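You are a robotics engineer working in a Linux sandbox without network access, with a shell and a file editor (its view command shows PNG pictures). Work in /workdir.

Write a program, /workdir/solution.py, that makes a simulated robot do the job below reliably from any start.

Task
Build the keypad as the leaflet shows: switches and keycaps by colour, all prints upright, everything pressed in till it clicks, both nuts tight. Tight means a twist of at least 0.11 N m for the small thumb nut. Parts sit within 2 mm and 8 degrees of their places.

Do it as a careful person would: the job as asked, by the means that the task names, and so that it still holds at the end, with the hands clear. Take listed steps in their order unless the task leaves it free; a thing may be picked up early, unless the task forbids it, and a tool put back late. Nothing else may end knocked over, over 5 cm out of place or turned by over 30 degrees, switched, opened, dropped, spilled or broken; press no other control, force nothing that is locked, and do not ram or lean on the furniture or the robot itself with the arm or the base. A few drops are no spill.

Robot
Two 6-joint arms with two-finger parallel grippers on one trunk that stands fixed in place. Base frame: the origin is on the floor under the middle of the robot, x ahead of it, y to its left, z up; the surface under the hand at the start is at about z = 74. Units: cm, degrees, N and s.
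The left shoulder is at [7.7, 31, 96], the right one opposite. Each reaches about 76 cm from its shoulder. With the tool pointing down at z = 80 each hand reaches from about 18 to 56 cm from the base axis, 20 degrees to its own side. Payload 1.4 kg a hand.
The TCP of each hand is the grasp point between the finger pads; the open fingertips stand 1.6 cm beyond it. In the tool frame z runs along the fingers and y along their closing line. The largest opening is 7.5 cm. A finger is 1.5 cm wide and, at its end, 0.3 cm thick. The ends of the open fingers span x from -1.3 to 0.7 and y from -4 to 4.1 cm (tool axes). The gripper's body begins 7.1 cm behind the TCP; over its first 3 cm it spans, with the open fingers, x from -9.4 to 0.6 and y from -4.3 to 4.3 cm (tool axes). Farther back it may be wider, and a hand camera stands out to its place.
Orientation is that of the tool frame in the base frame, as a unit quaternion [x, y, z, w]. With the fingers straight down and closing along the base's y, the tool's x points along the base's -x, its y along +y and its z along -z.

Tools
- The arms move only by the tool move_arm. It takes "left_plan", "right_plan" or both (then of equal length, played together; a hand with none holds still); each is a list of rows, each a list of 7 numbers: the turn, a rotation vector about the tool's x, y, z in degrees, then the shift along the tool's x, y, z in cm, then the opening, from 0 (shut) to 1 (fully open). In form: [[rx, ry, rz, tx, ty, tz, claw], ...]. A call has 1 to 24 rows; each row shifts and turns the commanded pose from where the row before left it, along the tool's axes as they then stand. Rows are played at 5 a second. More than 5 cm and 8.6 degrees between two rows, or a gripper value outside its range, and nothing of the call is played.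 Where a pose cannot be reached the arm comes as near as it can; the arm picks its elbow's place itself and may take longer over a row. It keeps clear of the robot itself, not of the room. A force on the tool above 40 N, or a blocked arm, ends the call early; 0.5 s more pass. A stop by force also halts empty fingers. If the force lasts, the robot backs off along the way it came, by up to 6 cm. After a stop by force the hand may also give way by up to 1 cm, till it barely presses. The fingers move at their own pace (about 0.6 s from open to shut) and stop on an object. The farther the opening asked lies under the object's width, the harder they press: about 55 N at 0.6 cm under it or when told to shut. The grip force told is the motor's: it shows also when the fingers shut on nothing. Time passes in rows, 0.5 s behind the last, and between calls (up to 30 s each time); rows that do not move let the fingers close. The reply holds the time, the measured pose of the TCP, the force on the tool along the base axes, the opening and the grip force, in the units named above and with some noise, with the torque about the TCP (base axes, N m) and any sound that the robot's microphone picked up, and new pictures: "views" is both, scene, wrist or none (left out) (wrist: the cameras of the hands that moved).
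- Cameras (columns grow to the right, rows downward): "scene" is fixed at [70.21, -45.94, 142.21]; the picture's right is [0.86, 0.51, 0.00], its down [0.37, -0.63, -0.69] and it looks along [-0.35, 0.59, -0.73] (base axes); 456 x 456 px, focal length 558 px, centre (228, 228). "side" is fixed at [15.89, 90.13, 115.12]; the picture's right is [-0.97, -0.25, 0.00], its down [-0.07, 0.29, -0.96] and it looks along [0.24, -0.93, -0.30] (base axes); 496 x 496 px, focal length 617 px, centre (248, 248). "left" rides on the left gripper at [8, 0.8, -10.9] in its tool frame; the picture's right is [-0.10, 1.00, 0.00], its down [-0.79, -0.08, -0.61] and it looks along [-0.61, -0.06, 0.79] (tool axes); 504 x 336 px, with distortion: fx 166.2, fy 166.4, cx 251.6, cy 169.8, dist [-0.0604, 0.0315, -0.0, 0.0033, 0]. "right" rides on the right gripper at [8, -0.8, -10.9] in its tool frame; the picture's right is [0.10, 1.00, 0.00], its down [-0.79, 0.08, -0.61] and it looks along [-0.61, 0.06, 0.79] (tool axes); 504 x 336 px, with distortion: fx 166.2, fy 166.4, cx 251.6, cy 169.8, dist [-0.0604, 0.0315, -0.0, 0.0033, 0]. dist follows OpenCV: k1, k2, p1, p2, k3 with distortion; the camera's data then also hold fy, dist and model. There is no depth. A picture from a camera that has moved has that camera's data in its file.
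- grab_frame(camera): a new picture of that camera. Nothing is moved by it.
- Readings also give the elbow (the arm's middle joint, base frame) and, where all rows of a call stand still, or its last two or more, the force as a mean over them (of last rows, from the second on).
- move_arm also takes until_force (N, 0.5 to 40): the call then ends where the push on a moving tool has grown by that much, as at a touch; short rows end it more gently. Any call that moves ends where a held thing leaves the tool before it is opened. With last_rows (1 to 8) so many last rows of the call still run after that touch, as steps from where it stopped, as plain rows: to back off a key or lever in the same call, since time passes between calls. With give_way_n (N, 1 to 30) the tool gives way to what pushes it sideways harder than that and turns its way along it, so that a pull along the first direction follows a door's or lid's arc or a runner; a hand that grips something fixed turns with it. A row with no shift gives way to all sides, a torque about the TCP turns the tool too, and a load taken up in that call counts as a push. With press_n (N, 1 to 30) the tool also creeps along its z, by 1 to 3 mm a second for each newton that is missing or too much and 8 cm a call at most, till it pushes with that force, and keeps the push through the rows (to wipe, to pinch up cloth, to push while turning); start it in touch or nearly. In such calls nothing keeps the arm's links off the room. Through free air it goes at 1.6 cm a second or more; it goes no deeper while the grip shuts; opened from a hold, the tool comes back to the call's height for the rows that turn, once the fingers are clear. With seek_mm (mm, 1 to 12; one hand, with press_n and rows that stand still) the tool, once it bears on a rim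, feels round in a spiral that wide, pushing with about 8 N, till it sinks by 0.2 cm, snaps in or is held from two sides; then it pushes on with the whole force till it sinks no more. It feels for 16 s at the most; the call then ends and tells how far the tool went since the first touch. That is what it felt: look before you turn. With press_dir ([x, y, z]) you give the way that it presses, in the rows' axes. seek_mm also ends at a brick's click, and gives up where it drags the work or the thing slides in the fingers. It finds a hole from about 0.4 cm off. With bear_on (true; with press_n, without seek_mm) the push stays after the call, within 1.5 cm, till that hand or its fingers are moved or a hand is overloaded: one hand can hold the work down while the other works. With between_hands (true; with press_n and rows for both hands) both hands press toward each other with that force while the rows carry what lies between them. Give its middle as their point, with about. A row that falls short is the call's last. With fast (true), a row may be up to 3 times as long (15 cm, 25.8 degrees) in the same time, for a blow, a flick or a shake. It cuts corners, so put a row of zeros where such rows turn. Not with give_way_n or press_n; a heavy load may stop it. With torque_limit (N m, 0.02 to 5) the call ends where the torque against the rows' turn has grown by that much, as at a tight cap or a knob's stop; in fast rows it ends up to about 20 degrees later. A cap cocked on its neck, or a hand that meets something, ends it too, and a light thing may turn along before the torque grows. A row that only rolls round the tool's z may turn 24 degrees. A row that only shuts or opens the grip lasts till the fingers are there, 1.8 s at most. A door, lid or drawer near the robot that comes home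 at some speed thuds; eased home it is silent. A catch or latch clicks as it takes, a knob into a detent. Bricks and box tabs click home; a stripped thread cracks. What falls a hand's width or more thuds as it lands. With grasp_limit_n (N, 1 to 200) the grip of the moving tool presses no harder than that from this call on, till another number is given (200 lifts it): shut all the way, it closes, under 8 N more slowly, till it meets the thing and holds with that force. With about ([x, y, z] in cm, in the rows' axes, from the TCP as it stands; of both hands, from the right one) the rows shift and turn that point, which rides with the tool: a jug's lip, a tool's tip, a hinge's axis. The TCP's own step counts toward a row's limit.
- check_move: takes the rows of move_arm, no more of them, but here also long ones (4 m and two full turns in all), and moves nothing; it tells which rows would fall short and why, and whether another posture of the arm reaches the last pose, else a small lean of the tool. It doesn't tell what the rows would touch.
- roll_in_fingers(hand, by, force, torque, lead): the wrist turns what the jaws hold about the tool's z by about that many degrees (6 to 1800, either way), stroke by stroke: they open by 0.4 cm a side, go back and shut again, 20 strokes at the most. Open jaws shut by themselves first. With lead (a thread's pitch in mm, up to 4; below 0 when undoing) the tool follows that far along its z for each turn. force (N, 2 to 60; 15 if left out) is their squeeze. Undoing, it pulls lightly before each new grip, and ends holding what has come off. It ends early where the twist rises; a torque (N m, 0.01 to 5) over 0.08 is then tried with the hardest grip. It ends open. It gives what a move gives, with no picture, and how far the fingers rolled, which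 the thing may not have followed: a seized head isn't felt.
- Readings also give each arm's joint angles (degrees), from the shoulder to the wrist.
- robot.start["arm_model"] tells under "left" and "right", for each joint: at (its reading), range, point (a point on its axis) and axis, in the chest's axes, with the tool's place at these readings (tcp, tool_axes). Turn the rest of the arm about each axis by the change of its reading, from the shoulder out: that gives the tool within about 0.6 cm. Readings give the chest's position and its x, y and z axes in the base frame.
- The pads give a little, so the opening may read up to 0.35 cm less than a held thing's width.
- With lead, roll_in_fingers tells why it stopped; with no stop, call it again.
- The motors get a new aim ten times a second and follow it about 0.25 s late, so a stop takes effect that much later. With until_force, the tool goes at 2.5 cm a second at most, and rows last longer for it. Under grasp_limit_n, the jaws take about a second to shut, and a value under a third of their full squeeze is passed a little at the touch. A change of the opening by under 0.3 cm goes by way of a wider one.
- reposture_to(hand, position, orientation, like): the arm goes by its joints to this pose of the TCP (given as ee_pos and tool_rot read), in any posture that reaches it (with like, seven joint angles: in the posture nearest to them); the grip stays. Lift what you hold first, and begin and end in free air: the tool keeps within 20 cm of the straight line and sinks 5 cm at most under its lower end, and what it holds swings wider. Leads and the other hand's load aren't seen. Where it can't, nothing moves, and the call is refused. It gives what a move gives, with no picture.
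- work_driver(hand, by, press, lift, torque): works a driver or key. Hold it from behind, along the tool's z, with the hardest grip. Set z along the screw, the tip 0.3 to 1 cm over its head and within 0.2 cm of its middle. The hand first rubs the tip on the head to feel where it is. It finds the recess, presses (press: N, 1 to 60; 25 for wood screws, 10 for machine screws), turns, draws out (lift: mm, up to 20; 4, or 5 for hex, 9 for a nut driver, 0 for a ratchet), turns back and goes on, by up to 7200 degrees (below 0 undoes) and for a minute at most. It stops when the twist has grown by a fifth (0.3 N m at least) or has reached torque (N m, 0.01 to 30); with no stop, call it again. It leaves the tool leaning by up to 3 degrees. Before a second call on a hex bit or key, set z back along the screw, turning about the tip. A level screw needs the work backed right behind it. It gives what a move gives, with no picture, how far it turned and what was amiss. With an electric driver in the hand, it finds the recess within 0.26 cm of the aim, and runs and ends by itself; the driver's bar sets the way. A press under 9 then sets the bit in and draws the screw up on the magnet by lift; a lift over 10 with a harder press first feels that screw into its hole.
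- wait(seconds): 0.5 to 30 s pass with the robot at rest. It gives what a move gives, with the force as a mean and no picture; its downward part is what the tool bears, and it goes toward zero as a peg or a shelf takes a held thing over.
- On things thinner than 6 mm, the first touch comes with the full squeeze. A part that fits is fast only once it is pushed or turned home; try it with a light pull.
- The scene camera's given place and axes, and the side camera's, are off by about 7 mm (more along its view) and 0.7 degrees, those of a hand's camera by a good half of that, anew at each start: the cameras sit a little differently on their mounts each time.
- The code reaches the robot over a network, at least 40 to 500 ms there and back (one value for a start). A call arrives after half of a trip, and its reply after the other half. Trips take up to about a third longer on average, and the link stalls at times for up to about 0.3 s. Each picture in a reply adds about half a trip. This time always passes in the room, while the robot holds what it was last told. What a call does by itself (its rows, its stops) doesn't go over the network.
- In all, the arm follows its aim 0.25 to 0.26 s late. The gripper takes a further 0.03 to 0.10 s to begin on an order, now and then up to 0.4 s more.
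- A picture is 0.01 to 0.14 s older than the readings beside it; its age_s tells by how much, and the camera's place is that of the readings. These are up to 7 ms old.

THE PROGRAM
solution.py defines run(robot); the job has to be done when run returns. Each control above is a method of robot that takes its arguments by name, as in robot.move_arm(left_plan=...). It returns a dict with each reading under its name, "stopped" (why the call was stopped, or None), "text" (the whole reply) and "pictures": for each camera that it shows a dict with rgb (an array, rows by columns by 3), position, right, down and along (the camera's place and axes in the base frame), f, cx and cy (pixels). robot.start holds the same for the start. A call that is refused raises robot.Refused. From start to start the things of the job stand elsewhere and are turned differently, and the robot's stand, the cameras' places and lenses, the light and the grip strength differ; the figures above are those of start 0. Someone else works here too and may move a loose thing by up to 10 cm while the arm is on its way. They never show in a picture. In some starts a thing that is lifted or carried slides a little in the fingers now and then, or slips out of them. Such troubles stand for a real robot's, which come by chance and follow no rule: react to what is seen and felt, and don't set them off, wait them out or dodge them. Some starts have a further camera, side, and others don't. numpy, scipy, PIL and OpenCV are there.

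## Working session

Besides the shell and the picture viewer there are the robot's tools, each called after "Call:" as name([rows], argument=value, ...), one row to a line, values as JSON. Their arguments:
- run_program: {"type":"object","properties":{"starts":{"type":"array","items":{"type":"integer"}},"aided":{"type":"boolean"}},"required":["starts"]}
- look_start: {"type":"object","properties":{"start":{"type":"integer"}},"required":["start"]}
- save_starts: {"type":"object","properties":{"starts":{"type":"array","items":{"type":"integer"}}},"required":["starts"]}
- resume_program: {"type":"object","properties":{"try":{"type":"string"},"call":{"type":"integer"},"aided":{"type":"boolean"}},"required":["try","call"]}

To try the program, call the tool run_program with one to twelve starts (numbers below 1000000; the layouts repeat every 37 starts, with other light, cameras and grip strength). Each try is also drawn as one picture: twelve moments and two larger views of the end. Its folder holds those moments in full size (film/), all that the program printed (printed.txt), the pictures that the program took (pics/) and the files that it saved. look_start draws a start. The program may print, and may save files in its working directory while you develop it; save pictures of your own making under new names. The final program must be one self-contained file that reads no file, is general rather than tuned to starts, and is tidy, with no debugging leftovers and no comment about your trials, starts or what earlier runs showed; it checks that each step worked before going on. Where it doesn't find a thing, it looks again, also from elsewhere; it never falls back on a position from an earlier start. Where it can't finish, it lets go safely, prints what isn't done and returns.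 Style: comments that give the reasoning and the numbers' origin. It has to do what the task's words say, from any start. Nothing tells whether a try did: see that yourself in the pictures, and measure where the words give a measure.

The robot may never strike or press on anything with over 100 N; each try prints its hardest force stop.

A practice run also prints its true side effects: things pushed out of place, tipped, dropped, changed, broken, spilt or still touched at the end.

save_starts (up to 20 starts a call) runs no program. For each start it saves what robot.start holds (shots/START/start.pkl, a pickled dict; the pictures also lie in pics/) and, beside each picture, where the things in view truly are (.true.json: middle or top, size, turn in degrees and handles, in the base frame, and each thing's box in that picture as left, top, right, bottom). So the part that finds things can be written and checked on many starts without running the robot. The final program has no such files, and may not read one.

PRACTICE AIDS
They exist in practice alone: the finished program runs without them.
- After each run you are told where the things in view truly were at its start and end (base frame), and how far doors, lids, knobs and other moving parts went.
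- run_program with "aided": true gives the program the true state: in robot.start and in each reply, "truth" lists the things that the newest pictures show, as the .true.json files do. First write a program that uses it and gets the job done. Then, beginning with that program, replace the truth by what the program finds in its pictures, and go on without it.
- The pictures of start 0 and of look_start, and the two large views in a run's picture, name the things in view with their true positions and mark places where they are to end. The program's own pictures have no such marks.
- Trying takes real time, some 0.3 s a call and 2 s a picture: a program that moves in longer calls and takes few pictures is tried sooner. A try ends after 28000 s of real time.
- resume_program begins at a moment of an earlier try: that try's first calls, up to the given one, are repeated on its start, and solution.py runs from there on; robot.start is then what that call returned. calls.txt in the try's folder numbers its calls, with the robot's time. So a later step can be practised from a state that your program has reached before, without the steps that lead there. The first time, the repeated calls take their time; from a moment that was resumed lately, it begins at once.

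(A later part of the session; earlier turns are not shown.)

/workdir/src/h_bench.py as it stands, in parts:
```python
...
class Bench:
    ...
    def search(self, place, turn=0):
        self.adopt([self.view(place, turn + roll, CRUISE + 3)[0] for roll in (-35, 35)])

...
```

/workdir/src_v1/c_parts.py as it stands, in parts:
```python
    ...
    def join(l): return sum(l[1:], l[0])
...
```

```bash
cd /workdir; ls runs/025_start53; head -5 runs/025_start53/calls.txt | cut -c1-300
```

```text
calls.txt
dev.pkl
film
film.png
log.txt
pics
printed.txt
solution.py
texts.txt
1 0.8 s reposture_to
2 3.5 s move_arm
3 4.4 s reposture_to
4 7.7 s move_arm
5 10.2 s move_arm
```

```bash
cd /workdir; for s in 14 17 28 81 19; do echo == $s; grep -E "snap|pop" runs/025_start$s/texts.txt | cut -c1-120; grep -E "^  IN|poke|TRUTH" runs/025_start$s/log.txt | cut -c1-200; done
```

```text
== 14
367 676.0 move_arm ['heard: snap']
402 719.4 move_arm ['heard: snap']
442 770.5 move_arm ['heard: snap']
476 815.1 move_arm ['heard: snap']
553 921.9 move_arm ['heard: snap']
555 924.1 move_arm ['heard: pop']
580 951.9 move_arm ['heard: pop']
627 1017.3 move_arm ['heard: snap']
654 1049.1 move_arm ['heard: snap']
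706 1122.9 move_arm ['heard: snap']
708 1125.3 move_arm ['heard: pop']
728 1148.6 move_arm ['heard: pop']
740 1163.7 move_arm ['heard: snap']
818 1268.7 move_arm ['heard: snap']
  IN board right residual [-0.21  0.05 -0.43] [-0.26 -0.05  0.4 ] [n 59 t 104 real 172 cpu 13]
  TRUTH [('keypad circuit board', [0.0, 0.0], 1.8, 0, 0)] base [38.8 -8.9] -92
  IN plate right residual [-0.2   0.01 -0.03] [-0.21 -0.01 -0.02] [n 85 t 139 real 230 cpu 17]
  TRUTH [('switch plate', [0.1, 0.0], 2.0, 0, 0)] base [38.8 -8.9] -92
  IN nut left residual [ 0.01 -0.04  0.16] [-0.01 -0.04 -0.16] [n 138 t 212 real 378 cpu 19]
  TRUTH [('small thumb nut', [-7.4, -1.5], 2.9, -23, 0)] base [38.8 -8.9] -92
  TRUTH [('small thumb nut', [-7.4, -1.5], 2.4, -78, 0)] base [38.8 -8.9] -92
  IN nut right residual [ 0.05 -0.08  0.15] [ 0.01 -0.08 -0.15] [n 282 t 489 real 1058 cpu 30]
  TRUTH [('small thumb nut', [7.4, -1.5], 2.9, 98, 0)] base [38.8 -9. ] -92
  TRUTH [('small thumb nut', [7.5, -1.5], 2.4, 45, 0)] base [38.8 -8.9] -92
  IN display right residual [-0.08 -0.08  0.11] [ 0.08  0.1  -0.1 ] [n 367 t 676 real 1470 cpu 35]
  TRUTH [('blue display module', [-2.3, 1.5], 2.0, 0, 0)] base [38.8 -8.9] -92
  IN controller right residual [-0.11 -0.07  0.07] [ 0.07  0.11 -0.07] [n 402 t 719 real 1544 cpu 36]
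  TRUTH [('purple controller module', [2.2, 1.6], 2.0, 0, 0)] base [38.8 -8.9] -92
  IN blue switch left residual [-0.11  0.16 -0.01] [-0.16  0.11  0.02] [n 433 t 761 real 1620 cpu 38]
   poke 7 [-0.07 -0.03  0.08] F [ 1.5 -1.8  9.1] heard: snap
  TRUTH [('blue key switch', [-4.8, -1.5], 2.0, 0, 0)] base [38.8 -8.9] -92
  IN green switch right residual [-0.12  0.02  0.07] [-0.12 -0.02 -0.07] [n 467 t 806 real 1709 cpu 39]
   poke 7 [ 0.13 -0.16 -0.15] F [-0.3  0.7  9.4] heard: snap
  TRUTH [('green key switch', [-2.8, -1.5], 2.0, 90, 0)] base [38.8 -8.9] -92
  IN blue cap right residual [-0.01  0.12  0.11] [-0.12  0.01 -0.11] [n 553 t 922 real 2026 cpu 42]
   poke 7 [-0.13 -0.06 -0.15] F [0.  0.1 7.6] 
   poke 13 [-0.07 -0.14 -0.11] F [-0.2 -0.8 12.9] 
   poke 20 [-0.08 -0.13 -0.06] F [-1.4 -0.2 20.7] 
  TRUTH [('blue keycap', [-4.8, -1.5], 3.1, 0, 0)] base [38.8 -8.9] -92
  IN blue cap right residual [-0.05  0.07  0.13] [-0.05 -0.07 -0.13] [n 627 t 1017 real 2253 cpu 45]
  TRUTH [('blue keycap', [-4.8, -1.5], 3.1, -1, 0)] base [38.8 -8.9] -92
  IN green cap right residual [-0.    0.09  0.02] [-0.   -0.09 -0.02] [n 654 t 1049 real 2305 cpu 46]
  TRUTH [('green keycap', [-2.8, -1.5], 3.3, -1, 0)] base [38.8 -8.9] -92
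  IN knob left residual [-0.22 -0.13  0.33] [ 0.13 -0.22 -0.33] [n 706 t 1123 real 2441 cpu 49]
   poke 7 [ 0.08  0.23 -0.42] F [ 0.6 -1.5  9.8] 
   poke 13 [ 0.16  0.23 -0.26] F [-1.   0.6 14.1] 
   poke 20 [ 0.2   0.19 -0.13] F [-0.3 -1.2 20.9] 
  TRUTH [('black knob', [-6.1, 1.6], 2.9, 107, 0)] base [38.8 -8.9] -92
  IN knob left residual [-0.07 -0.06  0.36] [ 0.03 -0.09 -0.36] [n 740 t 1164 real 2520 cpu 52]
  TRUTH [('black knob', [-6.1, 1.6], 2.9, 108, 0)] base [38.8 -8.9] -92
  IN knob right residual [-0.2   0.02  0.3 ] [ 0.16  0.12 -0.3 ] [n 818 t 1269 real 2700 cpu 59]
  TRUTH [('black knob', [5.9, 1.5], 2.9, -42, 0)] base [38.8 -9. ] -92
== 17
377 815.6 move_arm ['heard: snap']
409 868.0 move_arm ['heard: snap']
411 871.0 move_arm ['heard: pop']
417 879.0 move_arm ['heard: snap']
440 916.0 move_arm ['heard: pop']
442 919.8 move_arm ['heard: snap, pop']
443 921.5 move_arm ['heard: pop']
451 932.3 move_arm ['heard: snap']
483 979.5 move_arm ['heard: snap']
519 1037.4 move_arm ['heard: snap']
547 1085.6 move_arm ['heard: snap']
577 1131.4 move_arm ['heard: snap']
604 1175.1 move_arm ['heard: snap']
  IN board left residual [-0.06  0.1  -0.04] [-0.06 -0.1   0.04] [n 58 t 126 real 184 cpu 14]
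  TRUTH [('keypad circuit board', [-0.1, -0.1], 1.8, 0, 0)] base [39.8  8.7] -102
  IN plate right residual [0.12 0.31 0.22] [ 0.05 -0.31 -0.24] [n 86 t 174 real 259 cpu 18]
  TRUTH [('switch plate', [0.0, -0.1], 2.0, 0, 0)] base [39.8  8.7] -102
  IN nut right residual [0.07 0.19 0.26] [-0.14 -0.15 -0.27] [n 112 t 218 real 349 cpu 21]
  TRUTH [('small thumb nut', [-7.5, -1.5], 2.9, 81, 0)] base [39.7  8.7] -102
  TRUTH [('small thumb nut', [-7.5, -1.5], 2.4, 43, 0)] base [39.7  8.7] -101
  IN nut left residual [-0.02 -0.01  0.18] [ 0.02 -0.01 -0.18] [n 238 t 510 real 1043 cpu 30]
  TRUTH [('small thumb nut', [7.3, -1.6], 2.9, -32, 0)] base [39.7  8.7] -101
  TRUTH [('small thumb nut', [7.5, -1.5], 2.4, -70, 0)] base [39.7  8.8] -102
  TRUTH [('small thumb nut', [7.5, -1.5], 2.4, -72, 0)] base [39.7  8.8] -102
  IN display left residual [ 0.08 -0.01  0.18] [-0.09 -0.01 -0.18] [n 377 t 816 real 1668 cpu 36]
  TRUTH [('blue display module', [-2.3, 1.5], 2.0, 0, 0)] base [39.7  8.8] -102
  IN controller left residual [-0.11  0.18  0.15] [-0.18  0.11 -0.15] [n 409 t 868 real 1766 cpu 38]
   poke 7 [ 0.09 -0.23  0.04] F [ 0.5 -1.   9. ] heard: snap
  TRUTH [('purple controller module', [2.3, 1.5], 2.0, 0, 0)] base [39.7  8.8] -102
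  IN blue switch left residual [-0.03 -0.04  0.11] [ 0.03 -0.04 -0.11] [n 443 t 922 real 1860 cpu 39]
   poke 7 [ 0.16 -0.07 -0.15] F [-0.1 -0.3  7.8] heard: snap
  TRUTH [('blue key switch', [-4.7, -1.6], 2.0, 90, 0)] base [39.7  8.8] -102
  IN green switch left residual [-0.03 -0.05 -0.04] [ 0.03 -0.05  0.04] [n 475 t 968 real 1953 cpu 41]
   poke 7 [-0.02  0.14 -0.03] F [ 0.5 -0.5  6.7] heard: snap
  TRUTH [('green key switch', [-2.8, -1.6], 2.0, -90, 0)] base [39.7  8.8] -102
  IN blue cap right residual [-0.01  0.28  0.38] [-0.11 -0.29 -0.36] [n 519 t 1037 real 2065 cpu 47]
  TRUTH [('blue keycap', [-4.7, -1.6], 3.1, 0, 0)] base [39.7  8.8] -102
  IN green cap left residual [-0.   -0.05 -0.09] [-0.01 -0.05  0.09] [n 547 t 1086 real 2152 cpu 49]
  TRUTH [('green keycap', [-2.8, -1.5], 3.1, 1, 0)] base [39.7  8.8] -102
  IN knob left residual [-0.03 -0.04  0.3 ] [ 0.03 -0.04 -0.3 ] [n 577 t 1131 real 2228 cpu 51]
  TRUTH [('black knob', [-6.0, 1.4], 2.9, -16, 0)] base [39.7  8.8] -102
  IN knob left residual [-0.02  0.01  0.32] [ 0.02  0.02 -0.32] [n 604 t 1175 real 2314 cpu 54]
  TRUTH [('black knob', [6.0, 1.5], 2.9, -49, 0)] base [39.7  8.8] -102
== 28
396 731.5 move_arm ['heard: snap']
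439 788.5 move_arm ['heard: snap']
475 835.0 move_arm ['heard: snap']
498 863.0 move_arm ['heard: snap']
499 864.2 move_arm ['heard: pop']
506 871.8 move_arm ['heard: snap']
528 900.2 move_arm ['heard: snap']
982 1542.1 move_arm ['heard: snap']
1211 1876.8 move_arm ['heard: snap']
1236 1911.5 move_arm ['heard: snap']
  IN board left residual [0.16 0.02 0.09] [-0.16  0.02 -0.09] [n 76 t 132 real 216 cpu 19]
  TRUTH [('keypad circuit board', [0.0, 0.0], 1.8, 0, 0)] base [41.4  4.3] -87
  IN plate left residual [ 0.05  0.02 -0.03] [-0.05  0.02  0.01] [n 131 t 210 real 356 cpu 24]
  TRUTH [('switch plate', [0.0, 0.0], 2.0, 0, 0)] base [41.4  4.3] -87
  IN nut right residual [ 0.1  -0.01  0.18] [ 0.01 -0.01 -0.2 ] [n 163 t 257 real 444 cpu 29]
  TRUTH [('small thumb nut', [-7.4, -1.5], 2.9, 55, 0)] base [41.4  4.3] -87
  TRUTH [('small thumb nut', [-7.4, -1.4], 2.4, 21, 0)] base [41.3  4.3] -86
  IN nut left residual [-0.17  0.02  0.22] [-0.1   0.14 -0.21] [n 273 t 484 real 1048 cpu 36]
  TRUTH [('small thumb nut', [7.4, -1.4], 2.9, -160, 0)] base [41.3  4.3] -87
  TRUTH [('small thumb nut', [7.4, -1.5], 2.4, 166, 0)] base [41.3  4.3] -87
  IN display left residual [-0.09  0.12  0.14] [-0.12  0.09 -0.14] [n 396 t 732 real 1577 cpu 41]
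  TRUTH [('blue display module', [-2.2, 1.4], 2.0, 0, 0)] base [41.3  4.3] -87
  IN controller right residual [ 0.03 -0.05  0.14] [-0.03  0.05 -0.14] [n 429 t 777 real 1665 cpu 44]
   poke 7 [-0.02  0.06 -0.34] F [-2.3 -0.3  9.1] 
   poke 13 [ 0.07  0.1  -0.23] F [-1.4 -0.3 15.5] 
   poke 20 [0.02 0.23 0.16] F [ 0.3  0.4 19.9] heard: snap
  TRUTH [('purple controller module', [2.3, 1.5], 2.0, 0, 0)] base [41.3  4.3] -87
  IN blue switch left residual [ 0.02 -0.02  0.04] [-0.02 -0.02 -0.04] [n 466 t 825 real 1761 cpu 45]
   poke 7 [ 0.02  0.06 -0.08] F [-0.1  0.4  5.4] heard: snap
  TRUTH [('blue key switch', [-4.8, -1.6], 2.0, 91, 0)] base [41.3  4.3] -87
  IN green switch left residual [-0.03 -0.08  0.07] [ 0.03 -0.08 -0.07] [n 498 t 863 real 1824 cpu 47]
   poke 7 [ 0.02  0.   -0.14] F [-1.1 -1.   6.6] heard: snap
  TRUTH [('green key switch', [-2.9, -1.6], 2.0, 90, 0)] base [41.3  4.3] -87
  IN blue cap right residual [0.02 0.   0.18] [-0.    0.03 -0.18] [n 528 t 900 real 1889 cpu 48]
  TRUTH [('blue keycap', [-4.8, -1.6], 3.1, 0, 0)] base [41.3  4.3] -87
  IN green cap left residual [ 0.09 -0.03 -0.08] [-0.09 -0.03  0.08] [n 982 t 1542 real 3474 cpu 58]
  TRUTH [('green keycap', [-2.9, -1.6], 3.1, -1, 0)] base [41.3  4.3] -87
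  IN knob left residual [-0.32 -0.15  0.34] [ 0.32 -0.14 -0.35] [n 1211 t 1877 real 4108 cpu 68]
  TRUTH [('black knob', [-6.0, 1.4], 2.9, -174, 0)] base [41.3  4.3] -87
  IN knob left residual [-0.21 -0.11  0.34] [ 0.12 -0.2  -0.34] [n 1236 t 1912 real 4163 cpu 70]
  TRUTH [('black knob', [6.0, 1.5], 2.9, 69, 0)] base [41.3  4.3] -87
== 81
405 687.3 move_arm ['heard: snap']
437 734.2 move_arm ['heard: snap']
463 773.1 move_arm ['heard: snap']
464 774.4 move_arm ['heard: pop']
471 783.5 move_arm ['heard: snap']
514 848.6 move_arm ['heard: snap']
604 986.3 move_arm ['heard: snap']
744 1211.9 move_arm ['heard: snap']
773 1255.2 move_arm ['heard: snap']
797 1292.7 move_arm ['heard: snap']
  IN board right residual [ 0.07  0.24 -0.35] [ 0.27 -0.24  0.23] [n 54 t 116 real 180 cpu 18]
  TRUTH [('keypad circuit board', [0.1, 0.0], 1.8, 0, 0)] base [52.2 10.1] 176
  IN plate left residual [ 0.02 -0.07 -0.29] [0.17 0.07 0.24] [n 95 t 182 real 294 cpu 21]
  IN plate left residual [0.18 0.04 0.09] [ 0.15 -0.04 -0.14] [n 122 t 221 real 362 cpu 24]
  TRUTH [('switch plate', [0.1, 0.0], 2.0, 0, 0)] base [52.2 10.1] 176
  IN nut left residual [ 0.09 -0.01  0.21] [ 0.    0.   -0.23] [n 164 t 282 real 464 cpu 28]
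  TRUTH [('small thumb nut', [-7.3, -1.5], 2.9, -97, 0)] base [52.2 10.1] 176
  IN nut left residual [-0.24 -0.15  0.2 ] [ 0.15  0.24 -0.2 ] [n 336 t 565 real 1126 cpu 40]
  TRUTH [('small thumb nut', [7.4, -1.5], 2.9, 13, 0)] base [52.2 10.1] 176
  IN display left residual [ 0.14 -0.09  0.23] [ 0.08  0.09 -0.26] [n 405 t 687 real 1394 cpu 46]
  TRUTH [('blue display module', [-2.2, 1.4], 2.0, 0, 0)] base [52.3 10.6] 171
  IN controller left residual [-0.04 -0.01  0.22] [ 0.01  0.04 -0.22] [n 437 t 734 real 1504 cpu 48]
  TRUTH [('purple controller module', [2.4, 1.5], 2.0, -1, 0)] base [52.3 10.6] 171
  IN blue switch left residual [0.12 0.01 0.08] [ 0.09 -0.01 -0.11] [n 463 t 773 real 1589 cpu 49]
   poke 7 [ 0.09 -0.08 -0.11] F [ 0.3 -0.2  6.5] heard: snap
  TRUTH [('blue key switch', [-4.7, -1.6], 2.0, 91, 0)] base [52.3 10.6] 171
  IN green switch left residual [ 0.11 -0.16  0.04] [ 0.1   0.15 -0.07] [n 504 t 836 real 1738 cpu 50]
   poke 7 [ 0.12 -0.04 -0.06] F [1.  0.2 8.6] heard: snap
  TRUTH [('green key switch', [-2.8, -1.6], 2.0, 90, 0)] base [52.3 10.6] 171
  IN blue cap left residual [ 0.14 -0.04 -0.01] [ 0.13  0.04 -0.03] [n 604 t 986 real 2166 cpu 55]
  TRUTH [('blue keycap', [-4.8, -1.6], 3.1, 0, 0)] base [52.3 10.6] 171
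  IN green cap left residual [0.37 0.05 0.03] [ 0.34 -0.05 -0.13] [n 744 t 1212 real 2870 cpu 59]
  TRUTH [('green keycap', [-2.9, -1.6], 3.1, 0, 0)] base [52.3 10.6] 171
  IN knob left residual [0.03 0.06 0.35] [-0.11 -0.07 -0.33] [n 773 t 1255 real 2977 cpu 63]
  TRUTH [('black knob', [-5.9, 1.5], 2.9, -130, 0)] base [52.3 10.6] 171
  IN knob left residual [ 0.13 -0.05  0.21] [ 0.05 -0.07 -0.23] [n 797 t 1293 real 3053 cpu 67]
  TRUTH [('black knob', [6.0, 1.5], 2.9, -143, 0)] base [52.3 10.6] 171
== 19
540 934.6 move_arm ['heard: snap']
542 936.9 move_arm ['heard: pop']
550 944.1 move_arm ['heard: snap']
577 980.0 move_arm ['heard: snap']
579 982.3 move_arm ['heard: pop, pop']
587 990.2 move_arm ['heard: snap']
588 991.4 move_arm ['heard: pop']
591 994.1 move_arm ['heard: snap']
592 995.3 move_arm ['heard: pop']
837 1307.0 move_arm ['heard: snap']
882 1359.8 move_arm ['heard: snap']
1119 1683.2 move_arm ['heard: snap']
1164 1743.4 move_arm ['heard: snap']
1318 1955.2 move_arm ['heard: snap']
1440 2129.9 move_arm ['heard: snap']
  IN board right residual [ 0.12  0.05 -0.13] [-0.14  0.04  0.11] [n 91 t 156 real 248 cpu 29]
  TRUTH [('keypad circuit board', [0.0, 0.0], 1.8, 0, 0)] base [48.7 -2.7] 82
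  IN plate right residual [0.15 0.02 0.12] [-0.12  0.02 -0.15] [n 116 t 190 real 308 cpu 33]
  TRUTH [('switch plate', [0.0, 0.0], 2.0, 0, 0)] base [48.7 -2.7] 82
  IN nut right residual [ 0.07 -0.04  0.17] [-0.02 -0.03 -0.18] [n 141 t 220 real 368 cpu 35]
  TRUTH [('small thumb nut', [-7.3, -1.6], 2.9, -114, 0)] base [48.7 -2.7] 81
  TRUTH [('small thumb nut', [-7.3, -1.6], 2.4, -156, 0)] base [48.7 -2.7] 81
  IN nut left residual [-0.11  0.06  0.25] [-0.12  0.01 -0.25] [n 389 t 650 real 1461 cpu 50]
  TRUTH [('small thumb nut', [7.4, -1.6], 2.9, -53, 0)] base [48.7 -2.7] 82
  TRUTH [('small thumb nut', [7.4, -1.5], 2.4, -113, 0)] base [48.8 -2.7] 81
  IN display right residual [0.17 0.17 0.07] [ 0.17  0.16 -0.08] [n 540 t 935 real 2114 cpu 58]
   poke 7 [ 0.05  0.06 -0.  ] F [ 1.6 -0.1  9. ] 
  TRUTH [('blue display module', [-2.2, 1.6], 2.0, 1, 0)] base [48.8 -2.7] 81
  IN controller left residual [ 0.04 -0.02  0.08] [ 0.02  0.02 -0.09] [n 577 t 980 real 2187 cpu 59]
  IN blue switch right residual [-0.14  0.16  0.08] [ 0.15  0.16 -0.06] [n 828 t 1298 real 2650 cpu 71]
   poke 7 [ 0.22 -0.03  0.07] F [-0.9 -0.8  5.9] heard: snap
  TRUTH [('blue key switch', [-4.6, -1.4], 2.0, 0, 0)] base [48.8 -2.7] 81
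  IN green switch right residual [-0.04  0.21  0.09] [ 0.06  0.21 -0.07] [n 874 t 1351 real 2754 cpu 73]
   poke 7 [0.19 0.13 0.09] F [ 0.4 -0.5  8.9] heard: snap
  TRUTH [('green key switch', [-2.8, -1.5], 2.0, -91, 0)] base [48.8 -2.7] 81
  IN blue cap right residual [0.   0.04 0.18] [ 0.02  0.04 -0.18] [n 1119 t 1683 real 3543 cpu 81]
  TRUTH [('blue keycap', [-4.6, -1.4], 3.1, -1, 0)] base [48.8 -2.7] 81
  IN green cap right residual [ 0.22  0.05 -0.05] [-0.23  0.05  0.02] [n 1164 t 1743 real 3680 cpu 83]
  TRUTH [('green keycap', [-2.8, -1.5], 3.1, 0, 0)] base [48.8 -2.7] 81
  IN knob right residual [-0.1   0.03  0.33] [ 0.09  0.03 -0.33] [n 1318 t 1955 real 4108 cpu 91]
  TRUTH [('black knob', [-6.0, 1.6], 2.9, 28, 0)] base [48.8 -2.7] 81
  IN knob left residual [-0.52 -0.01  0.34] [-0.45  0.27 -0.34] [n 1440 t 2130 real 4470 cpu 95]
  TRUTH [('black knob', [6.0, 1.7], 2.9, 97, 0)] base [48.8 -2.7] 81
```

```bash
cd /workdir; awk '/PART purple controller/,/PART green switch/' runs/025_start17/log.txt | cut -c1-210; echo ======; awk '/PART navy display/,/search/' runs/025_start19/log.txt | grep -v "tap aim" | cut -c1-210 | head -70
```

```text
======
```

```bash
cd /workdir; awk '/PART controller/,/PART green switch/' runs/025_start17/log.txt | cut -c1-210; echo ======; awk '/PART display/,/  search/' runs/025_start19/log.txt | grep -v "tap aim" | cut -c1-210 | head -70
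```

```text
PART controller [50.38 13.40 73.99 yaw -0.4 tilt 0.3] votes [0.28 7.29] [n 381 t 821 real 1678 cpu 36]
  plan controller cost 0.01 left 90 0 (0, 0, 0) direct
  identify controller -> controller 1.44 votes [0.28 8.39]
  lowered 0 [-0.49 -0.59 -0.06] [ 0.29 -0.12  0.12]
  lowered 1 [ 0.1   0.11 -0.07] [-0.08 -0.09 -0.04]
  grip 3.30  off [-0.09 -0.08  0.04] F [1.1 0.3 0.6]
  in hand  0.68 0.68 41 [-0.47 -0.14  0.85] [-0.04 -0.   -0.02]
  pad [38.81 7.52 74.04 yaw -103.3 tilt 0.1] (0.94, 256) slip [ 0.08 -0.11  0.13] [ 0.11  0.1  -0.01] [n 394 t 842 real 1711 cpu 38]
  in hand  0.67 0.67 40 [ 0.32 -0.38  0.03] [-0.02  0.02 -0.01]
   ref aim [-0.34  0.08] at [-0.44  0.05 -0.04] F 2.30 
   tap aim [0. 0.] at [-0.1  -0.14 -0.1 ] F 3.10 
   tap aim [0. 0.] at [-0.26 -0.08 -0.11] F 4.90 
   tap aim [0. 0.] at [-0.08  0.03 -0.08] F 3.10 
   tap aim [0.03 0.  ] at [ 0.01 -0.03 -0.08] F 2.00 
   tap aim [0.03 0.03] at [ 0.02 -0.06 -0.09] F 1.50 
   tap aim [0.03 0.05] at [ 0.03  0.1  -0.21] F 2.70 
   tap aim [0.03 0.03] at [-0.02  0.04 -0.2 ] F 2.70 
   tap aim [0.08 0.  ] at [ 0.08  0.11 -0.27] F 0.30 
   press short -0.05 F [ 0.9 -0.4  5.9] heard: snap
  IN controller left residual [-0.11  0.18  0.15] [-0.18  0.11 -0.15] [n 409 t 868 real 1766 cpu 38]
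  lowered 0 [-0.05 -0.24  0.01] [ 0.03 -0.13 -0.01]
   poke 7 [ 0.09 -0.23  0.04] F [ 0.5 -1.   9. ] heard: snap
  TRUTH [('purple controller module', [2.3, 1.5], 2.0, 0, 0)] base [39.7  8.8] -102
PART blue switch [31.30 25.13 74.01 yaw 36.1 tilt 0.0] votes [0.] [n 420 t 883 real 1792 cpu 38]
  plan blue switch cost 0.00 left 0 0 (0, 0, 0) direct
  identify blue switch -> blue switch 1.15 votes [0.]
  lowered 0 [-0.13 -0.02  0.06] [ 0.08  0.02 -0.02]
  grip 1.43  off [-0.08 -0.03  0.02] F [-0.4  0.4  1.5]
  in hand  0.86 0.86 25 [-0.04  0.12  0.25] [ 0.05  0.   -0.  ]
  pad [38.81 7.51 74.04 yaw -103.3 tilt 0.1] (0.88, 126) slip [ 0.08 -0.14  0.24] [0.05 0.04 0.03] [n 432 t 904 real 1821 cpu 39]
  in hand  0.90 0.90 26 [ 0.05 -0.29 -0.25] [-0.03  0.01 -0.  ]
   ref aim [-0.34  0.08] at [-0.46  0.09 -0.07] F 4.30 
   tap aim [0. 0.] at [ 0.02 -0.12 -0.12] F 4.80 
   tap aim [0.   0.03] at [ 0.  -0.1 -0.1] F 3.70 heard: pop
   tap aim [0.   0.03] at [ 0.06 -0.11 -0.11] F 5.70 
   tap aim [0.   0.05] at [ 0.02  0.12 -0.52] F -1.20 heard: snap, pop
   press short -0.01 F [-0.5  1.7  4.6] heard: pop
  IN blue switch left residual [-0.03 -0.04  0.11] [ 0.03 -0.04 -0.11] [n 443 t 922 real 1860 cpu 39]
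  lowered 0 [ 0.03  0.16 -0.  ] [ 0.05  0.04 -0.03]
   poke 7 [ 0.16 -0.07 -0.15] F [-0.1 -0.3  7.8] heard: snap
  TRUTH [('blue key switch', [-4.7, -1.6], 2.0, 90, 0)] base [39.7  8.8] -102
PART green switch [36.84 21.87 74.00 yaw -40.8 tilt 0.0] votes [0.] [n 454 t 936 real 1893 cpu 39]
======
PART display [57.58 4.30 73.96 yaw 72.7 tilt 0.2] votes [0.   5.63] [n 464 t 827 real 1920 cpu 53]
  plan display cost 4.02 left 90 32 (0, 0, 0) ('via', '[29.60 3.00 74.00 yaw 180.0 tilt 0.0]', 'right', 270, 8, 0)
  identify display -> display 0.84 votes [0.   6.15]
  lowered 0 [-0.08 -0.34  0.1 ] [ 0.11 -0.05  0.02]
  grip 3.88  off [-0.13 -0.01  0.05] F [-1.8  0.3  0.6]
  in hand  0.67 0.67 34 [-0.11 -0.9   0.24] [ 0.03 -0.   -0.  ]
  set down [29.53 3.45 73.93 yaw -179.5 tilt 1.0] [n 482 t 852 real 1955 cpu 55]
PART display [29.53 3.45 74.00 yaw -179.5 tilt 0.0] votes [6.15 0.  ] [n 485 t 855 real 1959 cpu 55]
  plan display cost 0.47 right 270 8 (0, 0, 0) direct
  identify display -> display 0.87 votes [6.7 0. ]
  lowered 0 [ 0.36 -0.14 -0.32] [0.05 0.15 0.09]
  grip 3.92  off [-0.17 -0.06 -0.07] F [ 0.5 -0.2  1.4]
  in hand  0.80 0.80 40 [-0.16 -0.72  0.83] [ 0.04  0.   -0.01]
  pad [47.96 -2.66 74.04 yaw 81.0 tilt 0.2] (0.87, 218) slip [-0.2   0.19  0.12] [0.02 0.02 0.04] [n 499 t 875 real 1991 cpu 57]
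  in hand  0.92 0.92 35 [ 0.03 -1.17  0.18] [ 0.    0.   -0.02]
   ref aim [ 0.35 -0.05] at [ 0.32 -0.2  -0.17] F 3.00 
  pad [47.92 -2.66 74.04 yaw 81.4 tilt 0.2] (0.91, 180) slip [-0.25  0.13 -0.1 ] [ 0.12 -0.12 -0.03] [n 520 t 905 real 2054 cpu 57]
  in hand  0.82 0.82 31 [ 0.11 -1.13  0.02] [-0.    0.   -0.01]
  pad [47.94 -2.68 74.04 yaw 81.1 tilt 0.2] (0.9, 217) slip [-0.24  0.12  0.01] [-0.    0.05  0.04] [n 522 t 909 real 2061 cpu 57]
  in hand  0.92 0.92 34 [-0.02 -0.62  0.26] [-0.01  0.01 -0.01]
   ref aim [ 0.35 -0.05] at [ 0.33 -0.06 -0.05] F 2.90 
  IN display right residual [0.17 0.17 0.07] [ 0.17  0.16 -0.08] [n 540 t 935 real 2114 cpu 58]
  lowered 0 [ 0.19 -0.38  0.13] [0.11 0.11 0.18]
  lowered 1 [ 0.31 -0.39 -0.2 ] [0.15 0.15 0.3 ]
  lowered 2 [ 0.   -0.01  0.23] [-0.05 -0.04 -0.01]
   poke 7 [ 0.05  0.06 -0.  ] F [ 1.6 -0.1  9. ] 
  TRUTH [('blue display module', [-2.2, 1.6], 2.0, 1, 0)] base [48.8 -2.7] 81
PART controller [52.83 13.87 73.98 yaw 79.9 tilt 0.3] votes [ 0.51 10.24] [n 556 t 950 real 2138 cpu 58]
  plan controller cost 1.74 left 180 8 (0, 0, 0) direct
  identify controller -> controller 1.05 votes [ 0.53 11.02]
  lowered 0 [ 0.   -0.16  0.09] [ 0.04  0.03 -0.06]
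  grip 1.68  off [-0.03 -0.04  0.07] F [-0.2 -0.3  2.2]
  in hand  0.76 0.76 41 [ 0.19  0.46 -0.05] [ 0.11 -0.   -0.01]
  pad [47.97 -2.62 74.03 yaw 80.8 tilt 0.2] (0.9, 189) slip [ 0.15 -0.17  0.01] [0.03 0.09 0.01] [n 570 t 972 real 2171 cpu 59]
  in hand  0.72 0.72 39 [0.02 0.07 0.2 ] [ 0.02 -0.01 -0.01]
   ref aim [ 0.35 -0.06] at [ 0.31  0.03 -0.05] F 2.10 
  IN controller left residual [ 0.04 -0.02  0.08] [ 0.02  0.02 -0.09] [n 577 t 980 real 2187 cpu 59]
  lowered 0 [-0.62 -0.73 -0.02] [ 0.14 -0.18  0.36]
  lowered 1 [-0.36 -0.49 -0.12] [ 0.24 -0.23  0.35]
  lowered 2 [-0.6  -0.56  0.05] [ 0.3  -0.22  0.48]
  lowered 3 [-0.37 -0.5  -0.12] [ 0.14 -0.18  0.46]
  lowered 4 [-0.52 -0.48  0.04] [ 0.32 -0.19  0.5 ]
  TROUBLE the fingers do not come to their place [n 591 t 994 real 2214 cpu 59]
  search controller purple [37.73  9.42 74.  ] 0
```

```bash
cd /workdir; cat > tools/pops.py <<'E'
import sys,glob,re
for d in sorted(glob.glob(f'/workdir/runs/{sys.argv[1]}_start*')):
    try: T=[(int(l.split()[0]),re.findall('snap|pop',l)) for l in open(d+'/texts.txt') if 'heard' in l]
    except: continue
    M=[(int(re.search(r'\[n (\d+)',l)[1]),' '.join(l.split()[:3 if 'switch' in l or 'cap' in l else 2])) for l in open(d+'/log.txt') if '[n ' in l and l.split()[0] in('IN','PART','pad','TROUBLE')]
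    out=[];bal=0
    for n,s in T:
        m=[x for x in M if x[0]<=n][-1]; bal+=s.count('snap')-s.count('pop')
        if s: out.append(f"{m[1].replace('controller','Co').replace('display','Di') if not m[1].startswith('pad') else 'tap'}+{n-m[0]}:{'/'.join(x[0].upper() for x in s)}={bal}")
    print(d.split('start')[1],' | '.join(out))
E
python tools/pops.py 025; echo; python tools/pops.py 022
```

```text
14 IN Di+0:S=1 | IN Co+0:S=2 | IN blue switch+9:S=3 | IN green switch+9:S=4 | IN blue cap+0:S=5 | IN blue cap+2:P=4 | PART blue cap+9:P=3 | IN blue cap+0:S=4 | IN green cap+0:S=5 | IN knob+0:S=6 | IN knob+2:P=5 | PART knob+8:P=4 | IN knob+0:S=5 | IN knob+0:S=6
17 IN Di+0:S=1 | IN Co+0:S=2 | IN Co+2:P=1 | IN Co+8:S=2 | tap+8:P=1 | tap+10:S/P=1 | IN blue switch+0:P=0 | IN blue switch+8:S=1 | IN green switch+8:S=2 | IN blue cap+0:S=3 | IN green cap+0:S=4 | IN knob+0:S=5 | IN knob+0:S=6
19 IN Di+0:S=1 | IN Di+2:P=0 | IN Di+10:S=1 | IN Co+0:S=2 | IN Co+2:P/P=0 | IN Co+10:S=1 | IN Co+11:P=0 | TROUBLE the+0:S=1 | TROUBLE the+1:P=0 | IN blue switch+9:S=1 | IN green switch+8:S=2 | IN blue cap+0:S=3 | IN green cap+0:S=4 | IN knob+0:S=5 | IN knob+0:S=6
22 IN Di+0:S=1 | IN Co+0:S=2 | IN Co+2:P=1 | IN Co+10:S=2 | IN Co+12:P=1 | PART Co+10:S=2 | PART Co+13:P=1 | IN Co+0:S=2 | IN Co+2:P/P=0 | IN Co+11:S=1 | tap+4:P=0 | IN blue switch+8:S=1 | IN green switch+0:S=2 | IN blue cap+0:S=3 | IN green cap+0:S=4 | IN green cap+3:P=3 | tap+6:P=2 | IN green cap+0:S=3 | IN green cap+2:P=2 | IN knob+0:S=3 | IN knob+0:S=4
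24 IN Di+0:S=1 | IN Di+2:P=0 | IN Di+8:S=1 | IN Co+0:S=2 | IN Co+2:P/P=0 | IN Co+8:S=1 | IN Co+10:P=0 | PART Co+12:S=1 | PART Co+13:P=0 | IN Co+0:S=1 | IN Co+2:P=0 | IN Co+8:S=1 | IN Co+10:P=0 | IN Co+0:S=1 | IN Co+2:P=0 | IN Co+8:S=1 | IN Co+10:P=0 | IN blue switch+10:S=1 | IN green switch+0:S=2 | IN blue cap+0:S=3 | tap+17:P=2 | tap+8:P=1 | IN green cap+0:S=2 | IN knob+0:S=3 | IN knob+0:S=4
28 IN Di+0:S=1 | IN Co+10:S=2 | IN blue switch+9:S=3 | IN green switch+0:S=4 | IN green switch+1:P=3 | IN green switch+8:S=4 | IN blue cap+0:S=5 | IN green cap+0:S=6 | IN knob+0:S=7 | IN knob+0:S=8
47 IN Di+0:S=1 | IN Di+2:P=0 | IN Di+10:S=1 | IN Co+0:S=2 | IN Co+2:P/P=0 | IN Co+0:S=1 | IN Co+2:P=0 | IN Co+7:S=1 | IN Co+9:P=0 | PART Co+14:S=1 | PART Co+16:P=0 | IN blue switch+10:S=1 | IN green switch+0:S=2 | IN blue cap+0:S=3 | IN blue cap+3:P=2 | IN green cap+0:S=3 | IN green cap+3:P=2 | IN knob+0:S=3
53 IN Di+0:S=1 | IN Di+2:P=0 | IN Di+9:S=1 | tap+7:P=0 | IN Co+0:S=1 | IN Co+2:P=0 | IN Co+7:S=1 | IN Co+9:P=0 | IN Co+0:S=1 | IN Co+2:P=0 | IN Co+7:S=1 | IN Co+9:P=0 | IN blue switch+7:S=1 | IN green switch+0:S=2 | IN blue cap+0:S=3 | IN green cap+0:S=4 | IN knob+0:S=5 | IN knob+0:S=6
71 IN Di+0:S=1 | IN Di+1:P=0 | IN Di+8:S=1 | IN Di+11:P=0 | PART Di+10:S=1 | PART Di+11:P=0 | IN Di+0:S=1 | IN Co+0:S=2 | IN Co+2:P=1 | IN Co+11:S=2 | IN Co+13:P=1 | PART Co+11:P=0 | IN Co+0:S=1 | IN Co+2:P=0 | IN Co+10:S=1 | IN Co+12:P=0 | PART Co+11:S=1 | PART Co+12:P=0 | IN blue switch+7:S=1 | IN green switch+9:S=2 | tap+15:P=1 | IN blue cap+0:S=2 | tap+8:P=1 | IN green cap+0:S/S=3 | IN knob+0:S=4 | IN knob+0:S=5
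74 IN Di+0:S=1 | IN Di+3:P=0 | IN Di+8:S=1 | IN Co+0:P=0 | IN Co+16:S=1 | IN Co+18:P=0 | IN Co+9:S=1 | IN Co+10:P=0 | IN Co+2:S=1 | tap+8:P=0 | IN blue switch+8:S=1 | IN green switch+8:S=2 | tap+20:P=1 | IN blue cap+0:S=2 | IN blue cap+2:P=1 | IN blue cap+10:S=2 | IN green cap+0:S=3 | IN knob+0:S=4 | IN knob+0:S=5
81 IN Di+0:S=1 | IN Co+0:S=2 | IN blue switch+0:S=3 | IN blue switch+1:P=2 | IN blue switch+8:S=3 | IN green switch+10:S=4 | IN blue cap+0:S=5 | IN green cap+0:S=6 | IN knob+0:S=7 | IN knob+0:S=8

0 IN Di+0:S=1 | IN Co+0:S=2 | IN blue cap+0:S=3 | IN green cap+0:S=4 | IN knob+0:S=5 | IN knob+0:S=6
11 
12 
15 IN Di+0:S=1 | IN Co+0:S=2 | IN blue switch+0:S=3 | IN blue cap+0:S=4 | IN green cap+0:S/S=6 | IN knob+0:S=7 | IN knob+0:S=8
2 
5 
6 IN Di+0:S=1 | IN blue cap+0:S=2 | IN green cap+0:S=3 | IN knob+0:S=4 | IN knob+2:P=3 | IN knob+0:S=4
7 IN Di+0:S=1 | IN Co+0:S=2 | IN blue switch+0:S=3 | IN blue cap+0:S=4 | IN green cap+0:S=5 | IN knob+0:S=6 | IN knob+0:S=7
9 IN Di+0:S=1 | IN Co+0:S=2 | IN green switch+0:S=3 | IN green switch+1:P=2 | IN blue cap+0:S=3 | IN green cap+0:S=4 | IN knob+0:S=5 | IN knob+0:S=6
```

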